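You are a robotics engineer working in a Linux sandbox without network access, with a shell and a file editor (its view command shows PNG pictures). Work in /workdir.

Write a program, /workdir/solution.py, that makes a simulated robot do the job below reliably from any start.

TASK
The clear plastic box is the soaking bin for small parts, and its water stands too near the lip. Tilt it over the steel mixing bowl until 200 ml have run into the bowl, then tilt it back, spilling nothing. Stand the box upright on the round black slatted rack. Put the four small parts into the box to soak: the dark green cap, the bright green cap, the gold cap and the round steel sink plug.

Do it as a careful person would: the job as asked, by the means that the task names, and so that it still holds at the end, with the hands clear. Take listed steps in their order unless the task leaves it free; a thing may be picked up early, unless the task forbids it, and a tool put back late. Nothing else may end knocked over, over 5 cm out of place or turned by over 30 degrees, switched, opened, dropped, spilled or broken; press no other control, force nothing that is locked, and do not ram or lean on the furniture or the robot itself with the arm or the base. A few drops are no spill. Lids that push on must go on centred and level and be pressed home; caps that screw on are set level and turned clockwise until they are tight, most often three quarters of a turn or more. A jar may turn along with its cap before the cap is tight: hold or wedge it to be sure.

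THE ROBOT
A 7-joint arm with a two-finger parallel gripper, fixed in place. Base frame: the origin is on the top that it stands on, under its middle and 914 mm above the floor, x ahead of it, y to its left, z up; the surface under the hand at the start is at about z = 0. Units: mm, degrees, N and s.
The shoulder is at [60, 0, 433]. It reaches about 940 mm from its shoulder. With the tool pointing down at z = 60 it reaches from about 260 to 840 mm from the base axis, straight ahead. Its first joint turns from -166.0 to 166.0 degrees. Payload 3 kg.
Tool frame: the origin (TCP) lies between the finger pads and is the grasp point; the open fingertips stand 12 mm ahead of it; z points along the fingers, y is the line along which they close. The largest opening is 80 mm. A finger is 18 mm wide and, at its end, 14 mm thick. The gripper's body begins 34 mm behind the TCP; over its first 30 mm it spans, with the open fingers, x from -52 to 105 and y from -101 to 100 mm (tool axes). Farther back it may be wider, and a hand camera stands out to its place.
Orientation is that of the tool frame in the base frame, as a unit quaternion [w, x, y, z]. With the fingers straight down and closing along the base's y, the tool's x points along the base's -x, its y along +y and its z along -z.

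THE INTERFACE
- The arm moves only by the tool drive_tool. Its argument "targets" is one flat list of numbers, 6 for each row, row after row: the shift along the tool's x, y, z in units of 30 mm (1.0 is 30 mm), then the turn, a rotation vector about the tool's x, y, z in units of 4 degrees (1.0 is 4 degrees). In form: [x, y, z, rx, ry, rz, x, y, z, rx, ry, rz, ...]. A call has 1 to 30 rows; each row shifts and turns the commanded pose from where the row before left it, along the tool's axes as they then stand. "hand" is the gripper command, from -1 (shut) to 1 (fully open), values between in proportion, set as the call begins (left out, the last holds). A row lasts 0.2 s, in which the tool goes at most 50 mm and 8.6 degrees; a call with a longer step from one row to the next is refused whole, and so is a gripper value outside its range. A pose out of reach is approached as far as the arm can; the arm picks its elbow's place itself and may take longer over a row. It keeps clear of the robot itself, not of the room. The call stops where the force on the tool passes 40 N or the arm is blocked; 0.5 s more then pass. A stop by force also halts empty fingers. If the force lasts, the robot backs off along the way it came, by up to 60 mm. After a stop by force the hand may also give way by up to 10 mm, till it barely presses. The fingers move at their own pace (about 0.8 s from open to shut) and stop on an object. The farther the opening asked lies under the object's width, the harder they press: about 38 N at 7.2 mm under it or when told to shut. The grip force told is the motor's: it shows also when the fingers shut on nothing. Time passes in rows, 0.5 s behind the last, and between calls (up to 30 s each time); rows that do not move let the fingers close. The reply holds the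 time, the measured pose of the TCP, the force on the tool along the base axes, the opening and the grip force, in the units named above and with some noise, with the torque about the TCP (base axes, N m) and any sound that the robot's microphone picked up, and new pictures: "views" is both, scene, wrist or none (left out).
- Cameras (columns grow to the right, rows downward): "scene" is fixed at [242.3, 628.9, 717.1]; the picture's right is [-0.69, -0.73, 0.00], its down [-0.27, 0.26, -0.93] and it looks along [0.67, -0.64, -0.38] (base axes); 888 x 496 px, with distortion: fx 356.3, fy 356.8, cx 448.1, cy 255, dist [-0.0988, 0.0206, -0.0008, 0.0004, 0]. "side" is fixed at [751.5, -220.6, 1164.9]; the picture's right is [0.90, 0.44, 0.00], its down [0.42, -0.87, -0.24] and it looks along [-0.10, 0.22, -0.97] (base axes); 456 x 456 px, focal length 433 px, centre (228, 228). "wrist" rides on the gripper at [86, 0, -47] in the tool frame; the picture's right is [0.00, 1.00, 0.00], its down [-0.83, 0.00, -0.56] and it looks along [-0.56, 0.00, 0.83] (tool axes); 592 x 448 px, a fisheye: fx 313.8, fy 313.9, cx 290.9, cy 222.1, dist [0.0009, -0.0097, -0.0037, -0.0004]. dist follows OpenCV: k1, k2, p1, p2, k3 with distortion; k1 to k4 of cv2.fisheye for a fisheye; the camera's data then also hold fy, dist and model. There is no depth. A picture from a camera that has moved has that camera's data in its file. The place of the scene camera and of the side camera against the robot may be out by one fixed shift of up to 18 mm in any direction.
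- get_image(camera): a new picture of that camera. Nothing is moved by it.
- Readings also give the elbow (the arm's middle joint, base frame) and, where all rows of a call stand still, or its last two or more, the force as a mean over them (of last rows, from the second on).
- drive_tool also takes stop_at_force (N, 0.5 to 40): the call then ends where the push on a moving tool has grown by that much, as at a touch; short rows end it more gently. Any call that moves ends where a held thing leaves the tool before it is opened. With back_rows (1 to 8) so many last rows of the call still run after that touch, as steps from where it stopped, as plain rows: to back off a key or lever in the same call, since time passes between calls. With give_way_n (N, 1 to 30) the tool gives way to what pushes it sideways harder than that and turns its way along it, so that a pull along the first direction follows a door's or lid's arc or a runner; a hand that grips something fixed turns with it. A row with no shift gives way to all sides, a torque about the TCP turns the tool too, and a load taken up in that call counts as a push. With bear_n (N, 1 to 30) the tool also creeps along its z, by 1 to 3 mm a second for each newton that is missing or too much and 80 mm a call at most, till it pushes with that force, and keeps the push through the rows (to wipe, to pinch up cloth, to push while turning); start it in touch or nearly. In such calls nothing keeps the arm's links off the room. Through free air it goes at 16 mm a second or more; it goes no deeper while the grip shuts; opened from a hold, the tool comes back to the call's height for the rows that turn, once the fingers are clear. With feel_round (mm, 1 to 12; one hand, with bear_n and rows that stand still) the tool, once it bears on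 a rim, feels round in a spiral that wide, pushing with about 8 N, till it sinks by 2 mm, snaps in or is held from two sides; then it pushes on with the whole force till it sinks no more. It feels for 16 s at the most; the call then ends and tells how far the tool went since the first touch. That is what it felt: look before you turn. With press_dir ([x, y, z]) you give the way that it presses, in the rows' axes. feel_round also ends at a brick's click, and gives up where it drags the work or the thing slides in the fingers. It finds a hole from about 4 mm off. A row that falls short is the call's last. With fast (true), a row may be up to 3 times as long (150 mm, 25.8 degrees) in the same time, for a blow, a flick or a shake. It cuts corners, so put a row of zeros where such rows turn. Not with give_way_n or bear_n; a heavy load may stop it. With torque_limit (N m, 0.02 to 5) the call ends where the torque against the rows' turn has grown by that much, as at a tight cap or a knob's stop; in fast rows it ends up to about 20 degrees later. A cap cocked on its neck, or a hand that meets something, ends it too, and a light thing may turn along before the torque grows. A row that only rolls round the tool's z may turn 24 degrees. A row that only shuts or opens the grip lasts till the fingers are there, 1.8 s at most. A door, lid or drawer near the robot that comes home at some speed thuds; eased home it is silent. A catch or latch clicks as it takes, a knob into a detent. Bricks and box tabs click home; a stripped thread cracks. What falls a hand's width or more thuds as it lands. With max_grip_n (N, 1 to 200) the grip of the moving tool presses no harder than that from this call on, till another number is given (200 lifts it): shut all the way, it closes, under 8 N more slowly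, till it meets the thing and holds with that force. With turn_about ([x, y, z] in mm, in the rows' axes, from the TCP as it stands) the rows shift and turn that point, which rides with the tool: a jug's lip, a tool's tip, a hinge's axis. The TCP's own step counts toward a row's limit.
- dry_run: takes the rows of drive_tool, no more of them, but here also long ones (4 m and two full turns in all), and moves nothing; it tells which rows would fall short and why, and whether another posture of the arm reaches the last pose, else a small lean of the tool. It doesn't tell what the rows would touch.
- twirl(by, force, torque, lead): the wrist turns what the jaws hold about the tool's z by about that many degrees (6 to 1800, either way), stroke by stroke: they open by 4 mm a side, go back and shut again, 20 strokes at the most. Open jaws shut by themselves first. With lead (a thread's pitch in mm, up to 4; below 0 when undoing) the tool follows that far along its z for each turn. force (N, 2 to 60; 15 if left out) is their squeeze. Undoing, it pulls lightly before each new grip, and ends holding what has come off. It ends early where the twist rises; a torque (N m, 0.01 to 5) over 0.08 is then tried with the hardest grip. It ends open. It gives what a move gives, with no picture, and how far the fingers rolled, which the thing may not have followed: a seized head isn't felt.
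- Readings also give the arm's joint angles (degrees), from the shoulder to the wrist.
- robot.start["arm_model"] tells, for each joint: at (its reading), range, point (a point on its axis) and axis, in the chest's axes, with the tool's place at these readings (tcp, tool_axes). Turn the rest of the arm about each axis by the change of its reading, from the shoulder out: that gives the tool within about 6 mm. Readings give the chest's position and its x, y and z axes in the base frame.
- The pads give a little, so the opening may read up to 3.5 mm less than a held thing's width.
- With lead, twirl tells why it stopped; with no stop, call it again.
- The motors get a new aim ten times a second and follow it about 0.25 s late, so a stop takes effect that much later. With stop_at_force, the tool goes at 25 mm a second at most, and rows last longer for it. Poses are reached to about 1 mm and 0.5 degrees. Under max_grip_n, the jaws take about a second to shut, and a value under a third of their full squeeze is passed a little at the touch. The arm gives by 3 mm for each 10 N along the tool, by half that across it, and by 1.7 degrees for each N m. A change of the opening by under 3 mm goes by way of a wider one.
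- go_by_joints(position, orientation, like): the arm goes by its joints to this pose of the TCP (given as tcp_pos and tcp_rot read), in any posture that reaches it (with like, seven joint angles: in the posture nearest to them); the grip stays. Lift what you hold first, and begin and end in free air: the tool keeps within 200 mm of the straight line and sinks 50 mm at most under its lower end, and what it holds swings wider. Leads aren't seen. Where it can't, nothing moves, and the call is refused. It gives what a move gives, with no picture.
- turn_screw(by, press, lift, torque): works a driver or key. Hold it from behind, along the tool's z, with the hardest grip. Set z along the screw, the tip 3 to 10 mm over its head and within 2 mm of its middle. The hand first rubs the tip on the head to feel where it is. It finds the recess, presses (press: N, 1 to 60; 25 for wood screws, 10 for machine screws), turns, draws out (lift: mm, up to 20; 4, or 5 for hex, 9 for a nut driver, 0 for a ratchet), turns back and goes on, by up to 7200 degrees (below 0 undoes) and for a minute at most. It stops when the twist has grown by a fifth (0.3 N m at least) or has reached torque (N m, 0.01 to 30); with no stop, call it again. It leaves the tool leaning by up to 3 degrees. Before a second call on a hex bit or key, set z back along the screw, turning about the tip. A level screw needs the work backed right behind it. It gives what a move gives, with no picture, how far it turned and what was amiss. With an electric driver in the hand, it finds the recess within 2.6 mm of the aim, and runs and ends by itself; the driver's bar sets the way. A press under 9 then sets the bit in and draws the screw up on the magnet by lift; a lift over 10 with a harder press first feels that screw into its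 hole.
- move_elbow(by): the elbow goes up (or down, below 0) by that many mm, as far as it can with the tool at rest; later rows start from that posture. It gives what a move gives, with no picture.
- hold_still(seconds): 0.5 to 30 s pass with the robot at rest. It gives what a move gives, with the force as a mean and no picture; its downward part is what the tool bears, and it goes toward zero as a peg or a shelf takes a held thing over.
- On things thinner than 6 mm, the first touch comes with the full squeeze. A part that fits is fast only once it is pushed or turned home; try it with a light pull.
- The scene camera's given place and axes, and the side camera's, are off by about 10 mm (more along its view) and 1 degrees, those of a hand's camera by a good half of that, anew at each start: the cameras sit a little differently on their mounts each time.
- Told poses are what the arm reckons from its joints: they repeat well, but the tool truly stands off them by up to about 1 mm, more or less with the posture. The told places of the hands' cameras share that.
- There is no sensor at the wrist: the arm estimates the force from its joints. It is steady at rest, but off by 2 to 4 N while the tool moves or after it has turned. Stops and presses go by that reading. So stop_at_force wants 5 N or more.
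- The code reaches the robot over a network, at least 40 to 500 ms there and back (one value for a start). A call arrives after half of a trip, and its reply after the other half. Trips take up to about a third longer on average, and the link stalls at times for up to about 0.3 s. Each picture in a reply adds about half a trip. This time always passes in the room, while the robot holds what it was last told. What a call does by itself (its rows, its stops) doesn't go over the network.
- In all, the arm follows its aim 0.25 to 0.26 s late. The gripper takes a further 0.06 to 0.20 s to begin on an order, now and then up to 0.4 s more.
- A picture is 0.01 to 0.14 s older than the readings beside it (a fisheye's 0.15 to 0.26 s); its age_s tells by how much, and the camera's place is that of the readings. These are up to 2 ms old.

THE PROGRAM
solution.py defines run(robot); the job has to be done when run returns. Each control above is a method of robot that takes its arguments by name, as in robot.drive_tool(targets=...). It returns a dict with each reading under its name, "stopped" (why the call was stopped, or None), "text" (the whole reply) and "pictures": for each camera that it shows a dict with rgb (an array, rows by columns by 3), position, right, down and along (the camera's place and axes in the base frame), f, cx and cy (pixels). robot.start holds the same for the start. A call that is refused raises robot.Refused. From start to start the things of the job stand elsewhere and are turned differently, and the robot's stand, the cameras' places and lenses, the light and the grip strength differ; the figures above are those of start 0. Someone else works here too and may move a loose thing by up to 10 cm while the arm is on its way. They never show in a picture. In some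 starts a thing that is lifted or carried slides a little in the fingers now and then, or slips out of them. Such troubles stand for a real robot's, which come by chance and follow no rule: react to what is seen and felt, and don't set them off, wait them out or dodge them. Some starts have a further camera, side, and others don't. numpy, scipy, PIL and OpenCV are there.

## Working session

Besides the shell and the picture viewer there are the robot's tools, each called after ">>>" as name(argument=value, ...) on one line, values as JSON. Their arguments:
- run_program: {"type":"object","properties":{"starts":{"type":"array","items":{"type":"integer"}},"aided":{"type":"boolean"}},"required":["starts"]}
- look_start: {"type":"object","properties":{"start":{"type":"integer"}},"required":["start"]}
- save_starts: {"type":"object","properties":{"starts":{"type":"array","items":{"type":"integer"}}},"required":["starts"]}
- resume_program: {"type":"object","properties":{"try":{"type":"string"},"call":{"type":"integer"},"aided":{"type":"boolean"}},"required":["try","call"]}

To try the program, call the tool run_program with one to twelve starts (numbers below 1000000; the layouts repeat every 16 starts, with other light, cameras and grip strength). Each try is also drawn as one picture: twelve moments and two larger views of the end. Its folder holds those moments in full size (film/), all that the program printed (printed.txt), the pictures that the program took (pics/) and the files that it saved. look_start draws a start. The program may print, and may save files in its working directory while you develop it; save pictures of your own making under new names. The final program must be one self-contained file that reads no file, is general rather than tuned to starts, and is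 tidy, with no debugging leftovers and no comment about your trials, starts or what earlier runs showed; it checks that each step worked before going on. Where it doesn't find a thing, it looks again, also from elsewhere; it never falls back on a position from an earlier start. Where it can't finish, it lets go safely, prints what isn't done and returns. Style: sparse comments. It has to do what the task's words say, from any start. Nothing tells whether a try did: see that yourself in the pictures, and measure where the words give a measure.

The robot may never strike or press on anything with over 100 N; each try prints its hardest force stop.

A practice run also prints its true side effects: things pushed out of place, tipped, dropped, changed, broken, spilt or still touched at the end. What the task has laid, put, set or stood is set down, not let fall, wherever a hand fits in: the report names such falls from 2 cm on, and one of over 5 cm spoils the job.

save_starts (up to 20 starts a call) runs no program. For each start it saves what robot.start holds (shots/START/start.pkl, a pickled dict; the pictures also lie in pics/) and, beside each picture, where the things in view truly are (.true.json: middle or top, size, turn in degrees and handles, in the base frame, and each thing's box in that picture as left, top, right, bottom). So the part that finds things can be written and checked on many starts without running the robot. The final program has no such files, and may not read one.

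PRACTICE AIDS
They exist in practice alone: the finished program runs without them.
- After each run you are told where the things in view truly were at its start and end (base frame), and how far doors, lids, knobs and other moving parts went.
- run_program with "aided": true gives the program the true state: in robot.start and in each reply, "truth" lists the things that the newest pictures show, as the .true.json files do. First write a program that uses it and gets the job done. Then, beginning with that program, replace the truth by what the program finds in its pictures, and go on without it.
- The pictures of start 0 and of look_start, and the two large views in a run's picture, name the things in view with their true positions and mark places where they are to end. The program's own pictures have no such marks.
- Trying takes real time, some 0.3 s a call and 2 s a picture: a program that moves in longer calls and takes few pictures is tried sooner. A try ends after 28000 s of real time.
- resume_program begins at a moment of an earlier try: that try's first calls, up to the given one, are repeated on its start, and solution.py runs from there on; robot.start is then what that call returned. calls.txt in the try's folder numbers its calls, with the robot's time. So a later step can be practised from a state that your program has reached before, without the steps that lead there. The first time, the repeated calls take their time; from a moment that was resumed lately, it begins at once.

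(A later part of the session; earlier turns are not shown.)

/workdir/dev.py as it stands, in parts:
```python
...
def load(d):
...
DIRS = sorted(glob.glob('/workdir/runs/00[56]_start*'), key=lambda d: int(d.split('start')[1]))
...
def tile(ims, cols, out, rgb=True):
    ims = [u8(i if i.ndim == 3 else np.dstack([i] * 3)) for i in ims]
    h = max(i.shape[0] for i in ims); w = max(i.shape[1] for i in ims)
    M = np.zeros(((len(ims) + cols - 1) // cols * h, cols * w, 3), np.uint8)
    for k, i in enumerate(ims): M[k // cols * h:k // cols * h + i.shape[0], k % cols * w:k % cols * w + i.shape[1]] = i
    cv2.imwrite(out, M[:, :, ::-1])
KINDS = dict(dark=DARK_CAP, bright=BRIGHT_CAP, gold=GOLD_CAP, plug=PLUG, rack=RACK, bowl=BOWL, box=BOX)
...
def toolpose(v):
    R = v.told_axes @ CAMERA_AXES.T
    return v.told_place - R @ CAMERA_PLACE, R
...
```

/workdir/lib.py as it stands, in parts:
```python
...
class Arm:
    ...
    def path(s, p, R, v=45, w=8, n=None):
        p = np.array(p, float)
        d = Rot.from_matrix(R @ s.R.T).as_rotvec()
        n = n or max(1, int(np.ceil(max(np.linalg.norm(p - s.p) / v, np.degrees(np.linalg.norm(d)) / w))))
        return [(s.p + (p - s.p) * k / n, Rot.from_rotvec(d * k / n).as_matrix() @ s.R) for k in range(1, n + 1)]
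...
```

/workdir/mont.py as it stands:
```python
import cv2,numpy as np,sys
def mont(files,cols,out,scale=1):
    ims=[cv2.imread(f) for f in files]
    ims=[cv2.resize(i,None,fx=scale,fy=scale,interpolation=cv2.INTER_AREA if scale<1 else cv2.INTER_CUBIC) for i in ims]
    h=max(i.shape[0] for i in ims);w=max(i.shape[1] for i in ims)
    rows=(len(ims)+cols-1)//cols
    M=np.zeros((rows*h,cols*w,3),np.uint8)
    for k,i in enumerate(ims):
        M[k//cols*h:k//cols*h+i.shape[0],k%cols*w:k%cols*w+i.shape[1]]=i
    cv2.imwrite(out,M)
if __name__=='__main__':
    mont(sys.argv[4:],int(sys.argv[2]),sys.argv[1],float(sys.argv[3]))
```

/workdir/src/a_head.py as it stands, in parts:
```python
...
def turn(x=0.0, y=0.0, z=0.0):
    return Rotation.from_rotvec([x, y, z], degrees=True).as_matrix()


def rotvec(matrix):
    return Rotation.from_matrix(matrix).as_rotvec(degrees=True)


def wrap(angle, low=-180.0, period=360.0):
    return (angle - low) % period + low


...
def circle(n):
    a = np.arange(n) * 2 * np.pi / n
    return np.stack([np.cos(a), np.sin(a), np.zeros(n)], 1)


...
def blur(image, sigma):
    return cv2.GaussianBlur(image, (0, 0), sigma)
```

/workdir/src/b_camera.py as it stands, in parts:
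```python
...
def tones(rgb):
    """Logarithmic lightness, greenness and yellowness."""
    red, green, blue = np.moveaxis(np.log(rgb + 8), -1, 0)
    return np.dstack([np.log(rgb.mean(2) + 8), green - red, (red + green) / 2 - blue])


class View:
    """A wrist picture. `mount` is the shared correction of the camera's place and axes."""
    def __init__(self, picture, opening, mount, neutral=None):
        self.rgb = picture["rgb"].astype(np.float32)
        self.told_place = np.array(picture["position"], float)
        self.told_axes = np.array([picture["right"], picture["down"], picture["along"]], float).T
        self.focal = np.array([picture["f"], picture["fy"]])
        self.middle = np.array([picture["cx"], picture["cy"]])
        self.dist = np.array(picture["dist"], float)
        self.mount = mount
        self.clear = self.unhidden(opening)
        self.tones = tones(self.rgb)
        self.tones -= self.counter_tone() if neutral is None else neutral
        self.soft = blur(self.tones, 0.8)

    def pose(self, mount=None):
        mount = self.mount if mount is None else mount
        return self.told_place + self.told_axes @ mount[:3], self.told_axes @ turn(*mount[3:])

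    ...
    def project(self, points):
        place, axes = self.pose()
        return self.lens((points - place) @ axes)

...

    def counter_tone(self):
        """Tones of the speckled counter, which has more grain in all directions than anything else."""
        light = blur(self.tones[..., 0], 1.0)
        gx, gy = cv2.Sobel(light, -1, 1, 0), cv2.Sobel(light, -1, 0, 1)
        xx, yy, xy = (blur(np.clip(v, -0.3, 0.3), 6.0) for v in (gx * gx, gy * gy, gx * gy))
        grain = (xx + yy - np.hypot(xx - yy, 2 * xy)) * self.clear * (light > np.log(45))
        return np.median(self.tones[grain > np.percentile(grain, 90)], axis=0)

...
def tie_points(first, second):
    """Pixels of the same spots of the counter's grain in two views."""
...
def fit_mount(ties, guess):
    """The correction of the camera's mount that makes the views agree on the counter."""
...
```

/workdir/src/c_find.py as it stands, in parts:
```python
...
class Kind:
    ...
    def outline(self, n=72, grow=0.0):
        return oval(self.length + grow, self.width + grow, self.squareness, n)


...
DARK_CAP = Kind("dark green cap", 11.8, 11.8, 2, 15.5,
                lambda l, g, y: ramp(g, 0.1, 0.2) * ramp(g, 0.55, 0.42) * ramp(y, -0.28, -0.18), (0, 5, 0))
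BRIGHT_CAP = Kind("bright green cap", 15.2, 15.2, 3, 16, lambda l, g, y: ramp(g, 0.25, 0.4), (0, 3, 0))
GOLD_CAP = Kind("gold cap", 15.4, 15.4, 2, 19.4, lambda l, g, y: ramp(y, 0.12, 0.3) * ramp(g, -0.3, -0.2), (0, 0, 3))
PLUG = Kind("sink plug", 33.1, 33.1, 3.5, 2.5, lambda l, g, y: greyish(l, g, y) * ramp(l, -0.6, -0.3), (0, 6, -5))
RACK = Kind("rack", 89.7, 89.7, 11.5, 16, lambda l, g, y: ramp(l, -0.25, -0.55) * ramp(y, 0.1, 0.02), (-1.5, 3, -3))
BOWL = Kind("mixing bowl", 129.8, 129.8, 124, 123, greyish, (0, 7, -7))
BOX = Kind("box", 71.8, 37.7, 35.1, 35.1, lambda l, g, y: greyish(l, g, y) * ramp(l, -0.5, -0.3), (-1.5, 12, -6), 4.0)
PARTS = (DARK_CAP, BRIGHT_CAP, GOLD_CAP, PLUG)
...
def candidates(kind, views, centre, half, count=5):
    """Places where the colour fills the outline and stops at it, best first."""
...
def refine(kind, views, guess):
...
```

View /workdir/v/m.png

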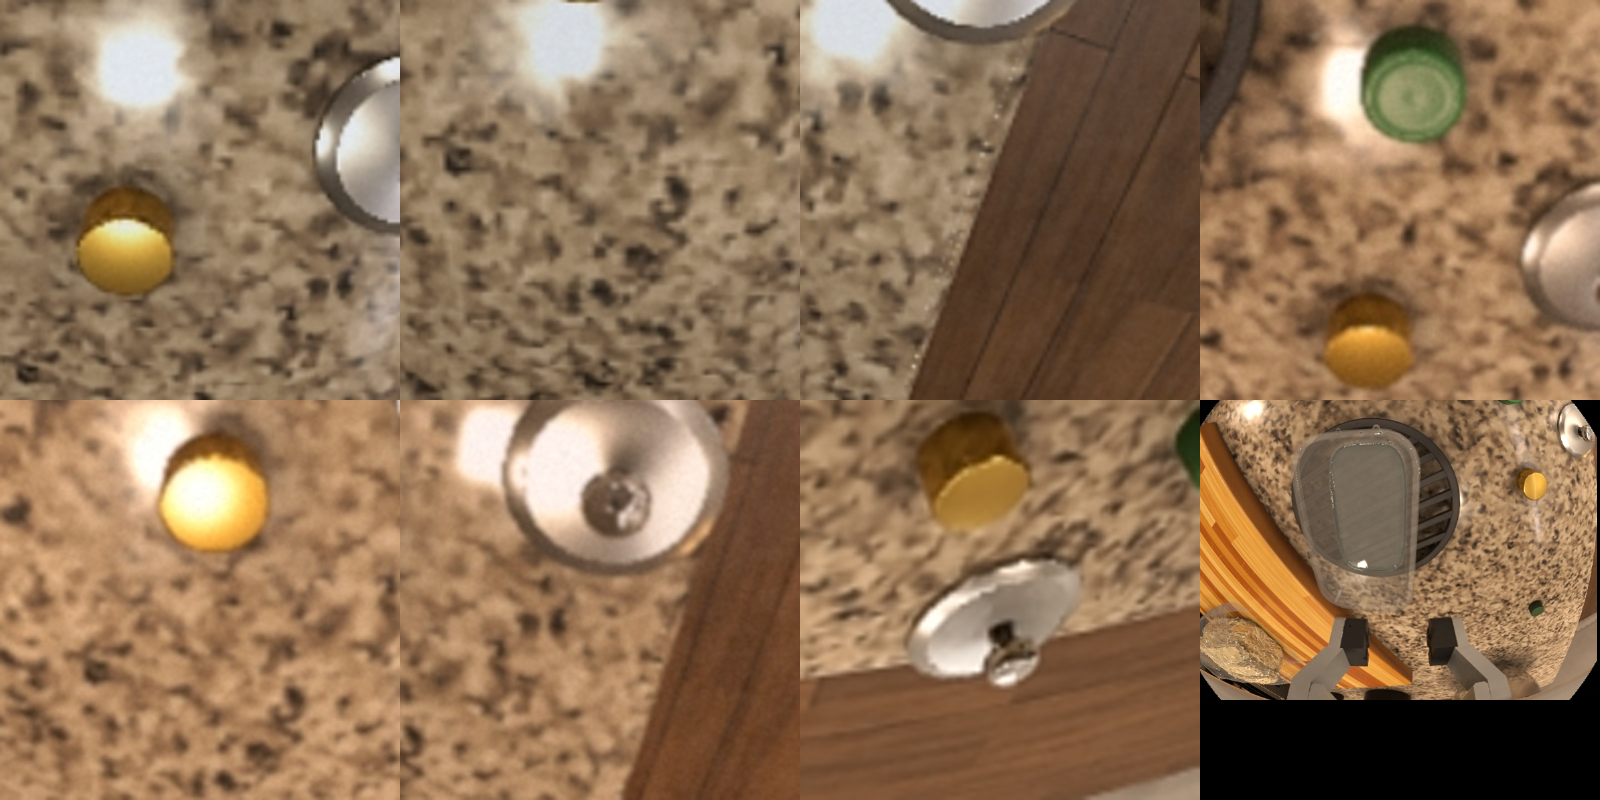

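```bash
cd /workdir && df -h . | tail -1 && cat > src/d_motion.py <<'EOF'

# ---------------------------------------------------------------- moving

SHOULDER = np.array([60.0, 0.0, 433.0])
DOWN = np.diag([-1.0, 1.0, -1.0])
YAW_RANGE = (-110.0, 200.0)     # of the hand against its bearing
SPAN = (214.0, 712.0)           # from shoulder to wrist


class NotDone(Exception):
    pass


def bearing(point):
    return np.degrees(np.arctan2(point[1], point[0] - SHOULDER[0]))


def apart(first, second):
    return np.hypot(first[0] - second[0], first[1] - second[1])


def polar(azimuth, radius, z):
    return at(SHOULDER, z) + turn(z=azimuth)[:, 0] * radius


def pointing(yaw, lean=0.0):
    return turn(z=yaw) @ turn(y=-lean) @ DOWN


def coordinates(place, axes):
    """Bearing, radius, height, yaw against the bearing and the two angles of lean."""
    azimuth = bearing(place)
    local = turn(z=-azimuth) @ axes @ DOWN
    lean = np.cross([0, 0, 1], local[:, 2])
    lean *= np.degrees(np.arccos(min(local[2, 2], 1.0))) / max(np.linalg.norm(lean), 1e-9)
    yaw = wrap(rotvec(turn(*-lean) @ local)[2], np.mean(YAW_RANGE) - 180)
    return np.array([azimuth, apart(place, SHOULDER), place[2], yaw, lean[0], lean[1]])


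def pose_at(azimuth, radius, z, yaw, lean_x, lean_y):
    return polar(azimuth, radius, z), turn(z=azimuth) @ turn(lean_x, lean_y) @ pointing(yaw)


def wrist_span(place, axes):
    hub = (place - SHOULDER) @ axes - [0, 0, 207]
    return np.hypot(np.hypot(hub[0], hub[1]) - 88, hub[2])


def within_reach(place, axes):
    """The pose, leant about the TCP by as little as the arm needs."""
    span = wrist_span(place, axes)
    wanted = np.clip(span, *SPAN)
    if span == wanted:
        return place, axes
    most = turn(z=bearing(place))[:, 1] * (40 if span < wanted else -40)

    def excess(share):
        return wrist_span(place, turn(*share * most) @ axes) - wanted

    share = brentq(excess, 0, 1, xtol=1e-3) if excess(0) * excess(1) < 0 else 1.0
    return place, turn(*share * most) @ axes


def paced(path, speed, spin):
    """Poses along path(0..1), in pieces that fit a call and start and end softly. Speeds are per row."""
    marks = np.linspace(0, 1, 61)
    poses = [path(mark) for mark in marks]
    steps = [max(np.linalg.norm(b[0] - a[0]) / speed, np.linalg.norm(rotvec(a[1].T @ b[1])) / spin, 1e-6)
             for a, b in zip(poses, poses[1:])]
    way = np.append(0, np.cumsum(steps))
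    count = int(way[-1] // 24) + 1
    rows = np.arange(1, int(np.ceil(way[-1] / count)) + 4)
    pace = np.cumsum(np.minimum(np.minimum(rows, rows[::-1]), 4))
    return [[path(mark) for mark in np.interp((piece + pace / pace[-1]) * way[-1] / count, way, marks)]
            for piece in range(count)]


class Arm:
    def __init__(self, robot):
        self.robot = robot
        self.read(robot.start)

    def read(self, reply):
        self.place = np.array(reply["tcp_pos"], float)
        self.axes = Rotation.from_quat(np.roll(reply["tcp_rot"], -1)).as_matrix()
        self.opening = reply["grip_width"]
        self.stopped = reply["stopped"]

    def rows(self, poses):
        poses = [(self.place, self.axes), *poses]
        return [float(value) for (place, axes), (to, onto) in zip(poses, poses[1:])
                for value in (*(to - place) @ axes / 30, *rotvec(axes.T @ onto) / 4)]

    def follow(self, path, speed=40.0, spin=7.0, **options):
        """Tells whether the end of the path was reached."""
        for poses in paced(path, speed, spin):
            self.read(self.robot.drive_tool(targets=self.rows(poses), **options))
            if self.stopped or np.linalg.norm(self.place - poses[-1][0]) > 8:
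                return False
        return True

    def go(self, place, axes=None, **options):
        start = coordinates(self.place, self.axes)
        end = coordinates(*within_reach(place, self.axes if axes is None else axes))
        return self.follow(lambda t: within_reach(*pose_at(*start + t * (end - start))), **options)

    def feel(self, place, axes=None, force=8.0, speed=5.0):
        return self.go(place, axes, speed=speed, stop_at_force=force)

    def rise(self, z, **options):
        return self.place[2] > z - 5 or self.go(at(self.place, z), **options)

    def grip(self, opening):
        self.read(self.robot.drive_tool(targets=[0.0] * 30, hand=float(np.clip(opening / 40 - 1, -1, 1))))

    def picture(self):
        self.read(reply := self.robot.drive_tool(targets=[0.0] * 6, views="wrist"))
        return reply["pictures"]["wrist"]


# ---------------------------------------------------------------- keeping clear

def clearance(place, axes, opening, obstacles):
    """Room round the hand, and round its way in along its fingers."""
    points = (obstacles - place) @ axes
    body = np.max([np.abs(points[:, 0] - 26.5) - 78.5, np.abs(points[:, 1]) - 101, points[:, 2] + 34], axis=0)
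    finger = opening / 2 + np.interp(points[:, 2], [-23, -6], [27, 14])
    fingers = np.max([np.abs(points[:, 0]) - 10, np.abs(points[:, 1]) - finger, points[:, 2] - 12], axis=0)
    lowest = place[2] + min(axes[2] @ [x, y, -34] for x in (-52, 105) for y in (-101, 101))
    return min(body.min(), fingers.min(), lowest)


def ease_of(place, axes, opening, obstacles, enough=25.0):
    """How well a pose suits the arm; below zero it is a squeeze."""
    _, _, _, yaw, *lean = coordinates(place, axes)
    span = wrist_span(place, axes)
    overdrawn = max(YAW_RANGE[0] - yaw, yaw - YAW_RANGE[1], SPAN[0] - 1 - span, span - SPAN[1] - 1, 0)
    room = min(clearance(place, axes, opening, obstacles), enough)
    return room - 3 * overdrawn - 0.4 * np.linalg.norm(lean) - 0.01 * abs(yaw - 30)


PEDESTAL = np.vstack([115 * circle(24) + at(SHOULDER, z) for z in (40, 100, 160)])
EOF
python3 -c "
from dev import *
im=cv2.imread('shots/9/pics/000_side.png'); im2=cv2.imread('shots/9/pics/000_scene.png')
tile([cv2.resize(im,None,fx=1.5,fy=1.5)[:,:,::-1],im2[:,:,::-1]],2,'v/m.png')
for y in (-100,0,100,190):
    c=np.array([20,400,100,y,5,-12.]); print(coordinates(*pose_at(*c)))
print(wrist_span(np.array([169.8, 457.9, 377.3]),DOWN), coordinates(*within_reach(polar(0,206,50),pointing(180))),coordinates(*within_reach(polar(0,800,250),pointing(0))))
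"
```

```text
/dev/vda        252G  1.9G   80G   3% /
[  20.  400.  100. -100.    5.  -12.]
[ 20. 400. 100.   0.   5. -12.]
[ 20. 400. 100. 100.   5. -12.]
[ 20. 400. 100. 190.   5. -12.]
411.69062549195183 [  0.   206.    50.   180.     0.     2.35] [  0.   800.   250.     0.     0.    -0.11]
```

View /workdir/v/m.png

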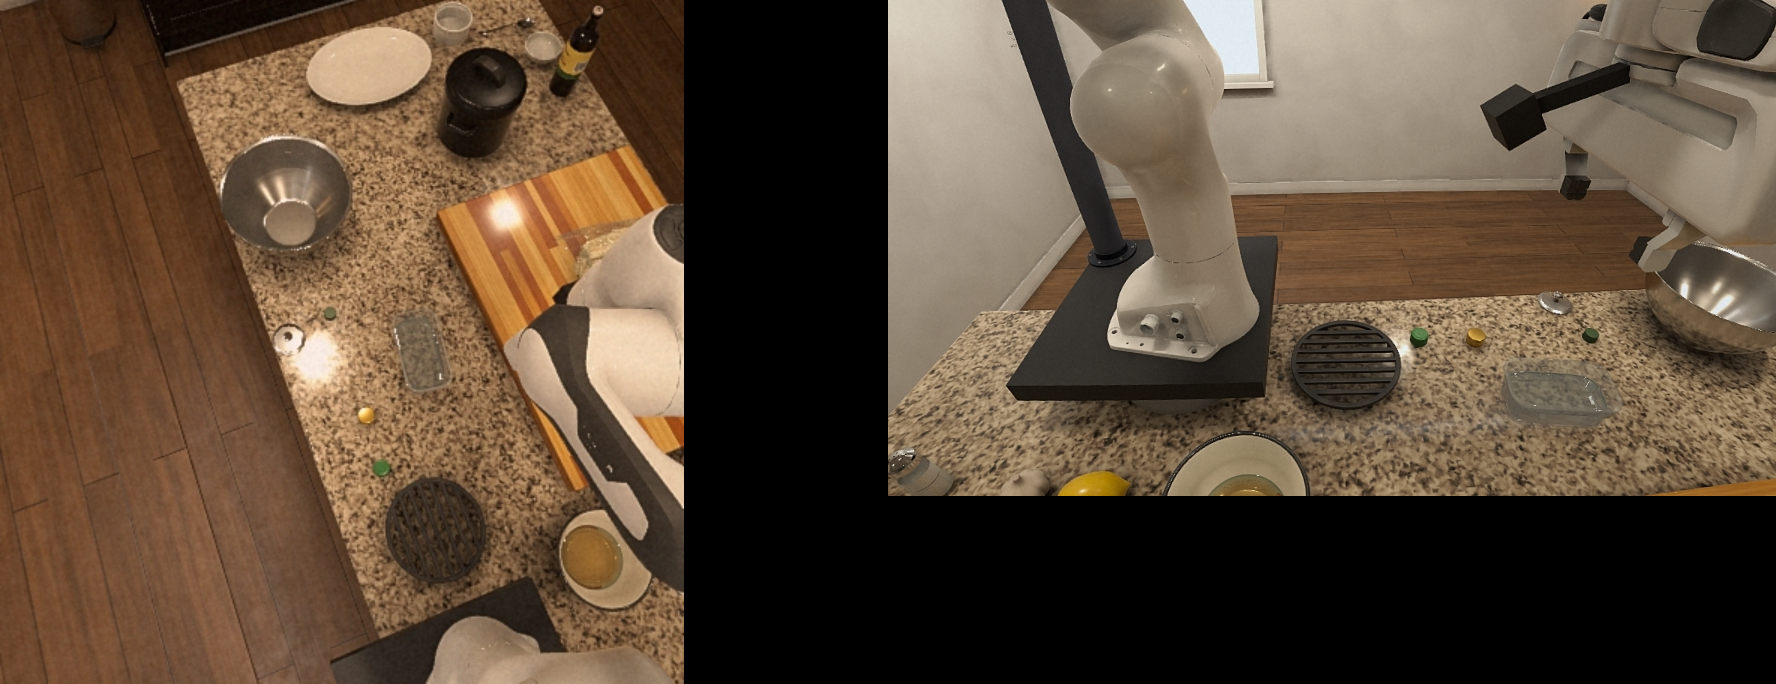

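```bash
cd /workdir && python3 -c "
import json,numpy as np,cv2
np.set_printoptions(precision=0,suppress=True)
def hit(f,px,z):
    c=json.load(open(f)); K=np.array([[c['f'],0,c['cx']],[0,c.get('fy',c['f']),c['cy']],[0,0,1]])
    n=cv2.undistortPoints(np.array(px,float).reshape(-1,1,2),K,np.array(c.get('dist',[0,0,0,0,0.]))).reshape(-1,2)
    A=np.array([c['right'],c['down'],c['along']]).T; r=np.c_[n,np.ones(len(n))]@A.T; p=np.array(c['position'])
    return p+r*((z-p[2])/r[:,2])[:,None]
print(hit('shots/9/pics/000_scene.json',[[1007-888,384],[1266-888,384],[1277-888,237],[1087-888,238]],100))
print(hit('shots/9/pics/000_scene.json',[[1346-888,362]],18))
print(hit('shots/9/pics/000_side.json',[[528/1.5,578/1.5],[332/1.5,660/1.5]],100),hit('shots/9/pics/000_side.json',[[435/1.5,529/1.5]],18))
"; python3 mont.py v/m.png 3 1.3 shots/1/pics/000_side.png shots/14/pics/000_side.png shots/4/pics/000_side.png
```

```text
[[-218. -149.  100.]
 [ 145. -155.  100.]
 [ 137.  190.  100.]
 [-261.  209.  100.]]
[[259. -60.  18.]]
[[ 144. -126.  100.]
 [ 151.  214.  100.]] [[265. -29.  18.]]
```

View /workdir/v/m.png

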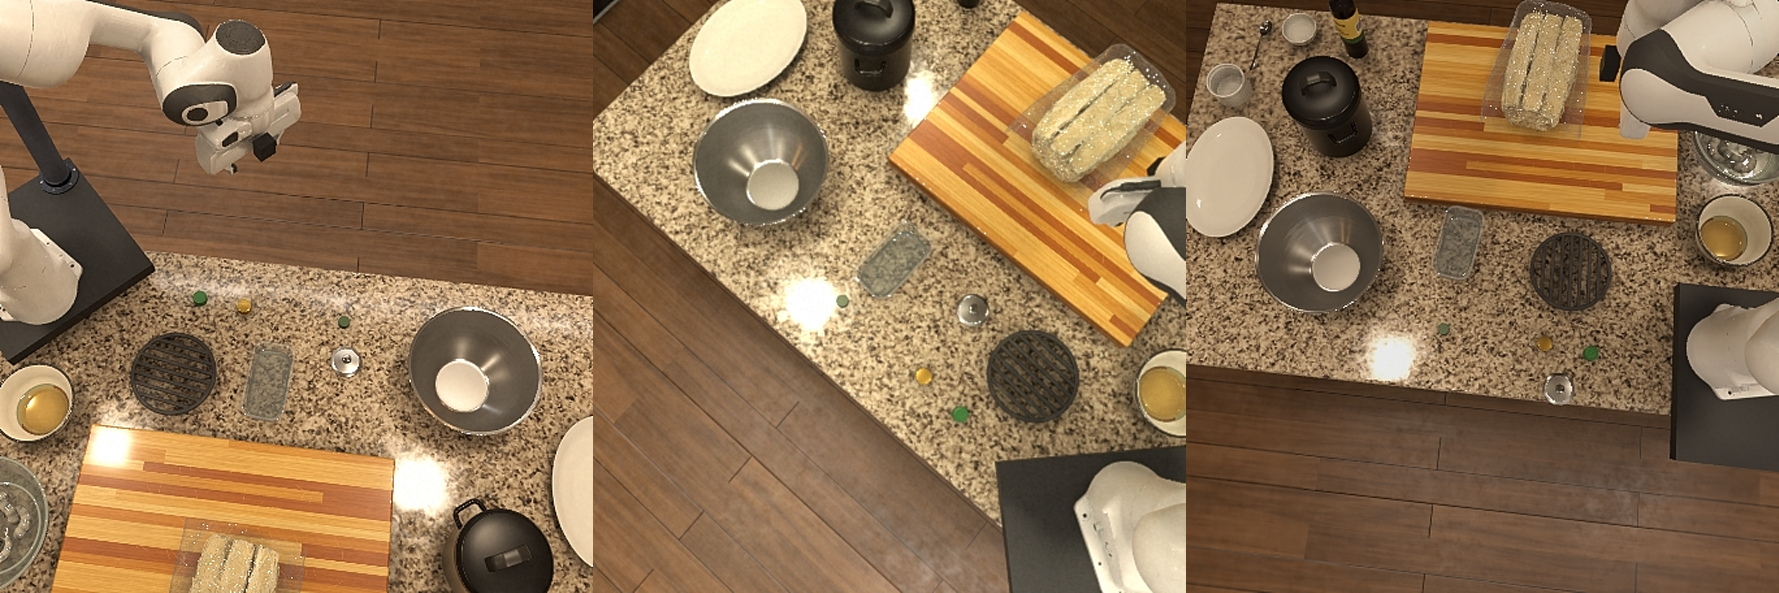

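```bash
cd /workdir && cat > t.py <<'EOF'
from dev import *
for d in DIRS:
    log = pickle.load(open(d + '/log.pkl', 'rb'))
    V,T,m=load(d)
    N=np.array([View.counter_tone(type('x',(),dict(tones=tones(v.rgb),clear=v.clear))) for k in V for v in V[k]])
    neutral=np.median(N[1:4],0)
    for k in V:
        for v in V[k]:
            v.tones=tones(v.rgb)-neutral; v.soft=blur(v.tones,.8)
    s=d[-3:]+' %s '%np.abs(N-neutral).max(0)
    for n in KINDS:
        c=np.array(T[n]['centre'])
        vs=V['bowl'] if n=='bowl' else V['rack'] if n=='rack' else V['box'] if n=='box' else [min(V['part'],key=lambda v:np.hypot(*(toolpose(v)[0]-c)[:2]))]
        C=candidates(KINDS[n],vs,c,200,4); R=[(refine(KINDS[n],vs,x),x.score) for x in C]
        t=[(f,r.score,np.hypot(*(r.place-c)[:2])) for r,f in R]
        good=[x for x in t if x[2]<8]; bad=[x for x in t if x[2]>=8]
        b=max(bad,key=lambda x:x[0]*x[1]) if bad else (0,0)
        s+=' %s %s|%2.0f,%2.0f'%(n[:2],'%2.0f,%2.0f,%.1f'%(good[0][0]*100,good[0][1]*100,good[0][2]) if good else '--------',b[0]*100,b[1]*100)
    print(s)
EOF
python3 t.py
```

```text
100 [0.21 0.01 0.02]  da 92,61,1.6|15,11 br 87,71,0.7| 0, 0 go 89,88,0.5|29,22 pl 69,59,2.6|46,23 ra 74,75,1.0| 0, 0 bo 63,57,2.6| 0, 0 bo 75,78,0.8| 0, 0
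101 [0.21 0.01 0.01]  da 92,58,0.1| 0, 0 br 56,52,1.0| 0, 0 go 48,83,0.2|29,26 pl 74,39,4.4|38,22 ra 77,68,0.5| 0, 0 bo 70,74,1.3|41,32 bo 69,74,0.4|18, 8
102 [0.2  0.01 0.02]  da 93,60,0.2|17, 9 br 86,71,0.4| 0, 0 go 90,87,0.2|31,23 pl 74,36,4.9|52,20 ra 56,71,0.6| 0, 0 bo 68,61,1.9|26,14 bo 86,84,0.1|19,15
103 [0.19 0.01 0.01]  da 93,59,0.6| 0, 0 br 48,52,0.4| 0, 0 go 47,85,0.8|28,26 pl 71,37,4.0|37,17 ra 78,73,0.5|17, 8 bo 61,55,0.9|18,28 bo 76,83,0.6|15,10
104 [0.2  0.01 0.02]  da 91,57,0.4| 0, 0 br 87,70,0.5| 0, 0 go 50,87,0.3|33,26 pl 58,51,1.2|29,18 ra 78,71,0.7| 0, 0 bo 65,62,2.9|35, 0 bo 83,84,0.2| 0, 0
105 [0.16 0.01 0.01]  da 93,58,0.1| 0, 0 br 87,74,1.5| 0, 0 go 49,86,0.4|27,25 pl 71,55,1.5|42,20 ra 71,76,1.0| 0, 0 bo 81,81,1.6|15,11 bo --------|81,34
106 [0.14 0.01 0.01]  da 94,62,1.8| 0, 0 br 83,69,0.8| 0, 0 go 57,88,1.8|30,17 pl 60,61,2.9|39,12 ra 76,75,0.5| 0, 0 bo 82,78,3.9| 0, 0 bo 79,86,1.4|45,19
107 [0.13 0.   0.01]  da 94,61,0.6|16, 8 br 73,55,0.7| 0, 0 go 62,88,1.3|29,19 pl 56,53,1.6|82,22 ra 72,75,0.8| 0, 0 bo 69,79,0.8| 0, 0 bo 70,88,0.5|21,16
108 [0.19 0.01 0.01]  da 91,57,0.4| 0, 0 br 59,52,1.3| 0, 0 go 49,82,1.3|34,14 pl 70,50,1.0|48,19 ra 73,75,1.5|18, 7 bo 77,74,1.0| 0, 0 bo 67,82,1.1|32,23
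109 [0.15 0.01 0.01]  da 92,59,1.3|18,12 br 86,72,0.9| 0, 0 go 57,85,0.3|31,16 pl 67,50,2.1|66,18 ra 80,77,0.6| 0, 0 bo 82,85,3.9| 0, 0 bo 81,87,0.8|17, 7
110 [0.19 0.01 0.01]  da 93,62,0.2|17,12 br 85,67,1.0| 0, 0 go 66,87,0.8|29,19 pl 69,39,0.8|43,28 ra 76,78,0.2| 0, 0 bo 66,43,3.4|32,11 bo 65,86,0.6|20,19
111 [0.23 0.01 0.02]  da 92,55,1.4| 0, 0 br 86,73,0.3| 0, 0 go 87,84,0.5|25,20 pl 71,47,2.3|53,16 ra 64,74,0.5| 0, 0 bo 58,58,1.7|32,17 bo 72,74,0.6|32,12
112 [0.22 0.01 0.02]  da 92,57,1.2| 0, 0 br 86,71,1.1| 0, 0 go 46,87,1.2|23,33 pl 73,58,1.5|54,16 ra 77,76,0.9|17, 5 bo 68,67,1.9|42, 0 bo 78,86,1.2|44,31
113 [0.11 0.01 0.01]  da 93,55,1.8| 0, 0 br 86,74,1.5| 0, 0 go 52,82,2.3|34,18 pl 75,49,1.5|61,32 ra 73,74,1.0| 0, 0 bo 72,54,3.4|36,16 bo 71,84,0.9|24,25
114 [0.2  0.01 0.01]  da 92,61,0.6| 0, 0 br 59,52,1.8| 0, 0 go 52,86,1.2|36,21 pl 67,60,1.9|68,18 ra 73,75,1.0| 0, 0 bo 78,82,2.7| 0, 0 bo 78,87,0.5|19,11
115 [0.19 0.01 0.01]  da 93,57,0.4|19,14 br 58,52,1.2| 0, 0 go 51,88,1.2|29,16 pl 72,50,0.9|57,30 ra 71,76,0.4|21, 7 bo 83,81,0.6| 0, 0 bo 80,89,0.2|40,37
```

```bash
cd /workdir && python3 - <<'EOF'
import re
s=open('src/d_motion.py').read()
s=s.replace('''    body = np.max([np.abs(points[:, 0] - 26.5) - 78.5, np.abs(points[:, 1]) - 101, points[:, 2] + 34], axis=0)
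    finger = opening / 2 + np.interp(points[:, 2], [-23, -6], [27, 14])
    fingers = np.max([np.abs(points[:, 0]) - 10, np.abs(points[:, 1]) - finger, points[:, 2] - 12], axis=0)
    lowest = place[2] + min(axes[2] @ [x, y, -34] for x in (-52, 105) for y in (-101, 101))
    return min(body.min(), fingers.min(), lowest)
''','''    x, y, z = points[:, 0], np.abs(points[:, 1]), points[:, 2]
    body = np.max([np.abs(x) - 52, y - 101, z + 34], axis=0)
    camera = np.max([np.abs(x - 55) - 50, y - 45, z + 34], axis=0)
    fingers = np.max([np.abs(x) - 10, y - opening / 2 - np.interp(z, [-23, -6], [27, 14]), z - 12], axis=0)
    lowest = place[2] + min(axes[2] @ [u, v, -34] for u in (-52, 105) for v in (-101, 101))
    return min(body.min(), camera.min(), fingers.min(), lowest)
''').replace('''PEDESTAL = np.vstack([115 * circle(24) + at(SHOULDER, z) for z in (40, 100, 160)])
''','''STAND = np.vstack([np.linspace([155, -195, z], [155, 195, z], 27) for z in (75, 102)]
                  + [90 * circle(24) + at(SHOULDER, z) for z in (150, 210)])
''')
open('src/d_motion.py','w').write(s)
s=open('src/b_camera.py').read()
s=s.replace('''        self.tones -= self.counter_tone() if neutral is None else neutral
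''','''        self.neutral = self.counter_tone() if neutral is None else neutral
        self.tones -= self.neutral
''').replace('''    def counter_tone(self):''','''    def hide(self, points):
        """Leave out what a held thing covers."""
        cv2.fillConvexPoly(self.clear, cv2.convexHull(self.project(points).astype(np.int32)), 0)
        return self

    def counter_tone(self):''')
open('src/b_camera.py','w').write(s)
EOF
cat > src/e_box.py <<'EOF'

# ---------------------------------------------------------------- the box and its water

RIM_HEIGHT = 59.0
FLOOR = 3.0
WALL_SLOPE = np.tan(np.radians(5))
LIP = np.array([-78.0, 0.0, RIM_HEIGHT])


def rounded(length, width, radius, n):
    a = np.linspace(0, np.pi / 2, 12)
    corner = np.stack([length - radius + radius * np.cos(a), width - radius + radius * np.sin(a)], 1)
    loop = np.vstack([corner, corner[::-1] * [-1, 1], -corner, corner[::-1] * [1, -1], corner[:1]])
    way = np.append(0, np.cumsum(np.linalg.norm(np.diff(loop, axis=0), axis=1)))
    marks = np.arange(n) * way[-1] / n
    return np.stack([np.interp(marks, way, loop[:, 0]), np.interp(marks, way, loop[:, 1]), np.zeros(n)], 1)


def waterline(level, n=72):
    return BOX.outline(n, (level - BOX.high) * WALL_SLOPE) + [0, 0, level]


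RIM = rounded(81, 45, 24, 144) + [0, 0, RIM_HEIGHT]
SHELL = np.vstack([RIM[::2], waterline(30, 36) * [1.04, 1.08, 1], waterline(0, 36) * [1.04, 1.08, 1]])
EOF
cat > src/f_job.py <<'EOF'

# ---------------------------------------------------------------- the job

POUR_ML = 200.0
RACK_TOP = 18.0
CARRY = 150.0                   # height of the box's foot on its way
PINCH = np.array([0.0, 39.5, 46.5]), turn(x=-5) @ DOWN


@dataclass(frozen=True)
class Handling:
    """Width and height at which a part is gripped, and its spot and the hand's yaw in the box."""
    width: float
    height: float
    spot: tuple
    yaw: float = 90.0


HANDLING = {DARK_CAP: Handling(24, 16, (-36, 0), 45), BRIGHT_CAP: Handling(31, 16, (-15, -16)),
            GOLD_CAP: Handling(32, 16, (-15, 16)), PLUG: Handling(19, 26, (33, 0))}


class Job:
    def __init__(self, robot):
        self.arm = Arm(robot)
        self.mount = np.zeros(6)
        self.ties = []
        self.neutral = None
        self.seen = {}
        self.hold = None        # the box's place and axes in the tool frame
        self.box = None         # the box's place and axes where it stands

    def move(self, place, axes=None, **options):
        if not self.arm.go(place, axes, **options):
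            raise NotDone(f"the arm was held up ({self.arm.stopped or 'out of reach'})")

    # ---- looking

    def view(self):
        return View(self.arm.picture(), self.arm.opening, self.mount, self.neutral)

    def calibrate(self, pairs):
        self.ties += [tie_points(*pair) for pair in pairs]
        self.mount[:] = fit_mount(self.ties, self.mount)

    def survey(self, azimuths=(-40, 0, 40), radius=480, z=430):
        views = []
        for azimuth in azimuths if bearing(self.arm.place) < 0 else azimuths[::-1]:
            self.move(polar(azimuth, radius, z), pointing(azimuth, -15))
            views.append(self.view())
        return views

    def look_at(self, place, z=260.0, yaw=0.0):
        azimuth, radius = bearing(place), apart(place, SHOULDER)
        stand = np.clip(radius - 30, 330, 700)
        lean = np.clip(np.degrees(np.arctan2(radius - stand + 86, z + 47)) - 20, -20, 0)
        self.move(polar(azimuth, stand, z), turn(z=azimuth) @ turn(y=-lean) @ pointing(yaw))
        return self.view()

    def spot(self, kind, views, near, half):
        found = sightings(kind, views, near, half)
        if found and found[0].score > 0.22:
            self.seen[kind] = found[0]
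            return found[0]

    def find(self, kind):
        z = 340 if kind is BOWL else 260
        for guess in self.guesses(kind):
            if found := self.spot(kind, [self.look_at(guess.place, z)], guess.place, 170):
                return found
        raise NotDone(f"the {kind.name} was not found")

    def guesses(self, kind):
        if kind in self.seen:
            yield self.seen.pop(kind)
        for where in ((-40, 0, 40), 480, 430), ((-55, -20, 20, 60), 600, 380):
            yield from sightings(kind, self.survey(*where), (550, 100), 650)

    def get_bearings(self):
        start = View(self.arm.robot.start["pictures"]["wrist"], self.arm.opening, self.mount)
        views = self.survey()
        self.neutral = np.median([view.neutral for view in views], axis=0)
        self.calibrate([(start, view) for view in views] + list(zip(views, views[1:])))
        for kind in (BOX, BOWL, RACK, *PARTS):
            for found in sightings(kind, [start] + views, (550, 100), 650)[:1]:
                self.seen[kind] = found
        self.find(RACK)
        self.find(BOWL)
        place = self.find(BOX).place
        close = [self.look_at(place, 190, 0), self.look_at(place, 190, 100)]
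        nearest = min(views, key=lambda view: apart(view.told_place, place))
        self.calibrate([close, (close[0], nearest), (close[1], nearest)])
        self.spot(BOX, close[1:], place, 170)

    def obstacles(self, but=None, box=None):
        points = [STAND]
        for kind, found in self.seen.items():
            if kind not in (but, BOX):
                points.append(kind.outline(int(kind.width / 2) + 8, 1) + at(found.place, kind.high + 2))
                if kind is BOWL:
                    points.append(115 * circle(60) + at(found.place, 70))
                if kind is PLUG:
                    points.append(10 * circle(8) + at(found.place, 27))
        if box:
            points.append(box[0] + SHELL @ box[1].T + [0, 0, 2])
        return np.vstack(points)

    # ---- the box

    def hand_for(self, place, axes):
        """The tool's pose that holds the box at this pose."""
        tool = axes @ self.hold[1].T
        return place - tool @ self.hold[0], tool

    def held_box(self):
        return self.arm.place + self.arm.axes @ self.hold[0], self.arm.axes @ self.hold[1]

    def pinch_pose(self, found):
        poses = [(found.place + turn(z=yaw) @ PINCH[0], turn(z=yaw) @ PINCH[1]) for yaw in (found.yaw, found.yaw + 180)]
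        obstacles = self.obstacles()
        return max(poses, key=lambda pose: ease_of(*pose, 36, obstacles))

    def take_box(self):
        for _ in range(5):
            found = self.seen.get(BOX) or self.find(BOX)
            place, axes = self.pinch_pose(found)
            self.move(at(place, 190), axes, hand=-0.1)
            for z in (150, 85):
                self.move(at(place, z), axes)
                again = self.spot(BOX, [self.view()], found.place, 40)
                if not again or apart(again.place, found.place) > 15:
                    break
                found = again
                place, axes = self.pinch_pose(found)
            else:
                self.move(at(place, 80), axes)
                if self.arm.feel(place, axes):
                    self.view()
                    self.arm.grip(0)
                    self.view()
                    if 1.0 < self.arm.opening < 6:
                        self.hold = -PINCH[0] @ PINCH[1], PINCH[1].T
                        self.home = self.held_box()
                        self.move(at(place, place[2] + CARRY), speed=20)
                        self.view()
                        return
                    self.arm.grip(36)
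            self.arm.rise(190)
            self.find(BOX)
        raise NotDone("the box could not be gripped")

    def view_past_box(self):
        view = self.view()
        place, axes = self.held_box()
        return view.hide(place + SHELL @ axes.T)

    def pour_pose(self, lip, yaw, tilt):
        axes = turn(z=yaw) @ turn(y=-tilt)
        below = ((SHELL - LIP) @ axes.T)[:, 2].min()
        return self.hand_for(at(lip, BOWL.high + 17 - below) - axes @ LIP, axes)

    def pour_plan(self, bowl):
        """The lip's place over the bowl and the box's yaw."""
        azimuth, radius = bearing(bowl), apart(bowl, SHOULDER)
        for short in range(10, 96, 3):
            lip = polar(azimuth, radius - short, 0) + turn(z=azimuth)[:, 1] * 15
            if all(wrist_span(*self.pour_pose(lip, azimuth + 80, tilt)) < SPAN[1] - 3 for tilt in (0, 25, 50)):
                return lip, azimuth + 80
        raise NotDone("the bowl is out of reach")

    def pour(self):
        lip, yaw = self.pour_plan(self.seen[BOWL].place)
        self.move(*self.pour_pose(lip, yaw, 0), speed=28, spin=5)
        self.spot(BOWL, [self.view_past_box()], self.seen[BOWL].place, 130)
        lip, yaw = self.pour_plan(self.seen[BOWL].place)
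        self.move(*self.pour_pose(lip, yaw, 0), speed=28, spin=5)
        print(self.arm.robot.dry_run(targets=self.arm.rows([self.pour_pose(lip, yaw, t) for t in (15, 30, 45)])))
        tilts = (0, 15, 25, 35, TILT, 0)
        for a, b in zip(tilts, tilts[1:]):
            self.arm.follow(lambda t: self.pour_pose(lip, yaw, a + t * (b - a)), spin=0.6 if 15 <= a < b else 2)
            if b == TILT:
                self.arm.read(self.arm.robot.hold_still(seconds=6))
            if b == 0:
                self.arm.read(self.arm.robot.hold_still(seconds=2))
            self.view()

    def stand_plan(self, rack):
        """The box's pose on the rack that leaves the most room for the rest of the job."""
        def room(box):
            around = self.obstacles(RACK)
            eases = [ease_of(*self.hand_for(*box), 30, around), self.drop_pose(box, BRIGHT_CAP)[0],
                     self.drop_pose(box, GOLD_CAP)[0], self.drop_pose(box, PLUG)[0]]
            eases += [self.pick_pose(kind, box)[0] for kind in PARTS
                      if kind in self.seen and apart(self.seen[kind].place, rack) < 240]
            return min(eases) + 0.1 * sum(eases)

        yaws = bearing(rack) + np.arange(YAW_RANGE[0] + 5, YAW_RANGE[1], 15)
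        return max(((at(rack, RACK_TOP), turn(z=yaw)) for yaw in yaws), key=room)

    def stand_box(self):
        rack = self.seen[RACK].place
        azimuth = bearing(rack)
        lookout = polar(azimuth, max(apart(rack, SHOULDER) + 150, 400), CARRY), turn(z=azimuth + 90)
        self.move(*self.hand_for(*lookout), speed=28, spin=5)
        self.spot(RACK, [self.view_past_box()], rack, 150)
        box = self.stand_plan(self.seen[RACK].place)
        place, axes = self.hand_for(*box)
        self.move(place + [0, 0, 80], axes, speed=28, spin=5)
        self.view_past_box()
        self.move(place + [0, 0, 30], axes, speed=20)
        self.view_past_box()
        self.arm.feel(place + [0, 0, 5], axes)
        self.arm.feel(place - [0, 0, 5], axes, force=5, speed=1)
        self.box = self.held_box()
        self.arm.grip(26)
        self.hold = None
        self.move(self.arm.place + [0, 0, 40], speed=10)
        self.arm.rise(150)
        self.view()

    # ---- the parts

    def pick_pose(self, kind, box, avoid=()):
        handling = HANDLING[kind]
        place = at(self.seen[kind].place, handling.height)
        obstacles = self.obstacles(kind, box)
        obstacles = obstacles[np.linalg.norm(obstacles - place, axis=1) < 260]
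        obstacles = np.vstack([obstacles, STAND[:1]])
        poses = [within_reach(place, pointing(bearing(place) + yaw, lean))
                 for yaw in range(-105, 200, 15) for lean in (0, -10, 10, -20, 20)]
        return max(((ease_of(*pose, handling.width + 24, obstacles), pose) for pose in poses), key=lambda p: p[0])

    def drop_pose(self, box, kind):
        handling = HANDLING[kind]
        place = box[0] + box[1] @ [*handling.spot, RIM_HEIGHT - 27]
        yaw = rotvec(box[1])[2] + handling.yaw
        poses = [within_reach(place, pointing(yaw + half)) for half in (0, 180)]
        obstacles = self.obstacles(kind)
        return max(((ease_of(*pose, 0, obstacles[obstacles[:, 2] > 40]), pose) for pose in poses), key=lambda p: p[0])

    def pick(self, kind):
        handling = HANDLING[kind]
        for _ in range(5):
            found = self.find(kind)
            place, axes = self.pick_pose(kind, self.box)[1]
            for back in (135, 50):
                self.move(place - back * axes[:, 2], axes, hand=(handling.width + 24) / 40 - 1)
                again = self.spot(kind, [self.view()], found.place, 40)
                if not again or apart(again.place, found.place) > 15:
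                    break
                found = again
                place = at(found.place, handling.height)
            else:
                self.move(place - 35 * axes[:, 2], axes)
                if self.arm.feel(place, axes):
                    self.arm.grip(0)
                    self.view()
                    self.arm.go(place - 110 * axes[:, 2], axes, speed=25)
                    if abs(self.arm.opening - handling.width) < 6:
                        return
                    self.arm.grip(handling.width + 24)
            self.arm.go(place - 135 * axes[:, 2], axes)
        raise NotDone(f"the {kind.name} could not be picked up")

    def soak(self, kind):
        for _ in range(3):
            self.pick(kind)
            self.arm.rise(135)
            place, axes = self.drop_pose(self.box, kind)[1]
            if not self.arm.go(at(place, 135), axes):
                continue
            self.view()
            self.arm.go(at(place, 105), axes)
            self.arm.feel(place, axes, force=6)
            self.view()
            self.arm.grip(self.arm.opening + 8)
            self.view()
            self.arm.go(at(place, 100), speed=12)
            self.arm.rise(150)
            self.view()
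            del self.seen[kind]
            return

    def run(self):
        self.get_bearings()
        self.take_box()
        self.pour()
        self.stand_box()
        for kind in PARTS:
            self.soak(kind)
        self.look_at(self.box[0], 200)


TILT = 44


def run(robot):
    try:
        Job(robot).run()
    except NotDone as why:
        print("Not done:", why)
EOF
cat >> src/c_find.py <<'EOF'


def sightings(kind, views, centre, half):
    """Refined candidates, best first."""
    found = []
    for guess in candidates(kind, views, centre, half, 4):
        found.append(refine(kind, views, guess))
        found[-1].score *= guess.score
    return sorted(found, key=lambda s: -s.score)
EOF
cat > tap.py <<'EOF'


# development tap
import inspect, pickle, time, traceback
LOG = []
class Tap:
    def __init__(s, robot):
        s.r = robot; s.start = robot.start; s.Refused = robot.Refused; s.n = 0; s.job = None
        s.note('start', {}, robot.start)
    def note(s, name, kw, o):
        tag = [f.function for f in inspect.stack(0)][2:]
        tag = '/'.join(t for t in tag[:tag.index('run') if 'run' in tag else 0][::-1] if t not in ('call', 'picture', 'follow', 'view'))
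        d = {k: v for k, v in o.items() if k != 'pictures'}
        if 'wrist' in (o.get('pictures') or {}):
            p = dict(o['pictures']['wrist']); p['png'] = cv2.imencode('.png', p.pop('rgb'))[1].tobytes(); d['wrist'] = p
        j = s.job
        st = {} if j is None else dict(mount=j.mount.copy(), neutral=j.neutral, hold=j.hold, box=j.box, seen={k.name: (v.place, v.yaw, v.score) for k, v in j.seen.items()})
        LOG.append(dict(n=s.n, name=name, tag=tag, kw={k: (v if k != 'targets' else len(v) // 6) for k, v in kw.items()}, o=d, state=st, cpu=time.process_time()))
    def __getattr__(s, name):
        def call(**kw):
            o = getattr(s.r, name)(**kw); s.n += 1; s.note(name, kw, o); return o
        return call
_init = Job.__init__
def _tapped(self, robot):
    _init(self, robot); robot.job = self
Job.__init__ = _tapped
_run = run
def run(robot):
    try:
        _run(Tap(robot))
    except Exception:
        traceback.print_exc(); print(traceback.format_exc()[-900:])
    finally:
        pickle.dump(LOG, open('tap.pkl', 'wb'))
EOF
cat > mk.sh <<'EOF'
cd /workdir; if [ "$1" = final ]; then cat src/*.py > solution.py; else cat src/*.py tap.py > solution.py; fi; python3 -m pyflakes solution.py 2>/dev/null | head; python3 -c "import ast;ast.parse(open('/workdir/solution.py').read())"
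EOF
sh mk.sh; python3 -c "
from dev import *
print(SHELL.shape)"; python3 --version
```

```text
(144, 3)
Python 3.13.15
```

>>> run_program(starts=[116], aided=true)

```text
start 116: the program ran to its end; ended at 129 s after 46 calls; force stops 0; side effects: none; picture: runs/007_start116/film.png
truly, at the start (base frame, mm): food box middle [607.0, -184.0, 30.0], turned -98.0 degrees; steel mixing bowl middle [878.0, -116.0, 63.0], turned -89.0 degrees; trivet middle [356.0, -157.0, 9.0], turned -89.0 degrees; green bottle cap middle [620.0, 0.0, 8.0], turned 180.0 degrees; plug middle [362.0, 101.0, 14.0], turned -12.0 degrees; lid middle [400.0, 10.0, 10.0], turned 180.0 degrees; lid middle [300.0, 20.0, 9.0], turned 180.0 degrees
truly, at the end (base frame, mm): food box middle [607.0, -184.0, 30.0], turned -98.0 degrees; steel mixing bowl middle [878.0, -116.0, 63.0], turned -89.0 degrees; trivet middle [356.0, -157.0, 9.0], turned -89.0 degrees; green bottle cap middle [620.0, 0.0, 8.0], turned 180.0 degrees; plug middle [362.0, 101.0, 14.0], turned -12.0 degrees; lid middle [400.0, 10.0, 10.0], turned 180.0 degrees; lid middle [300.0, 20.0, 9.0], turned 180.0 degrees; butcher block board middle [440.0, -515.0, 19.0], turned 180.0 degrees
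Not done: the box could not be gripped
```

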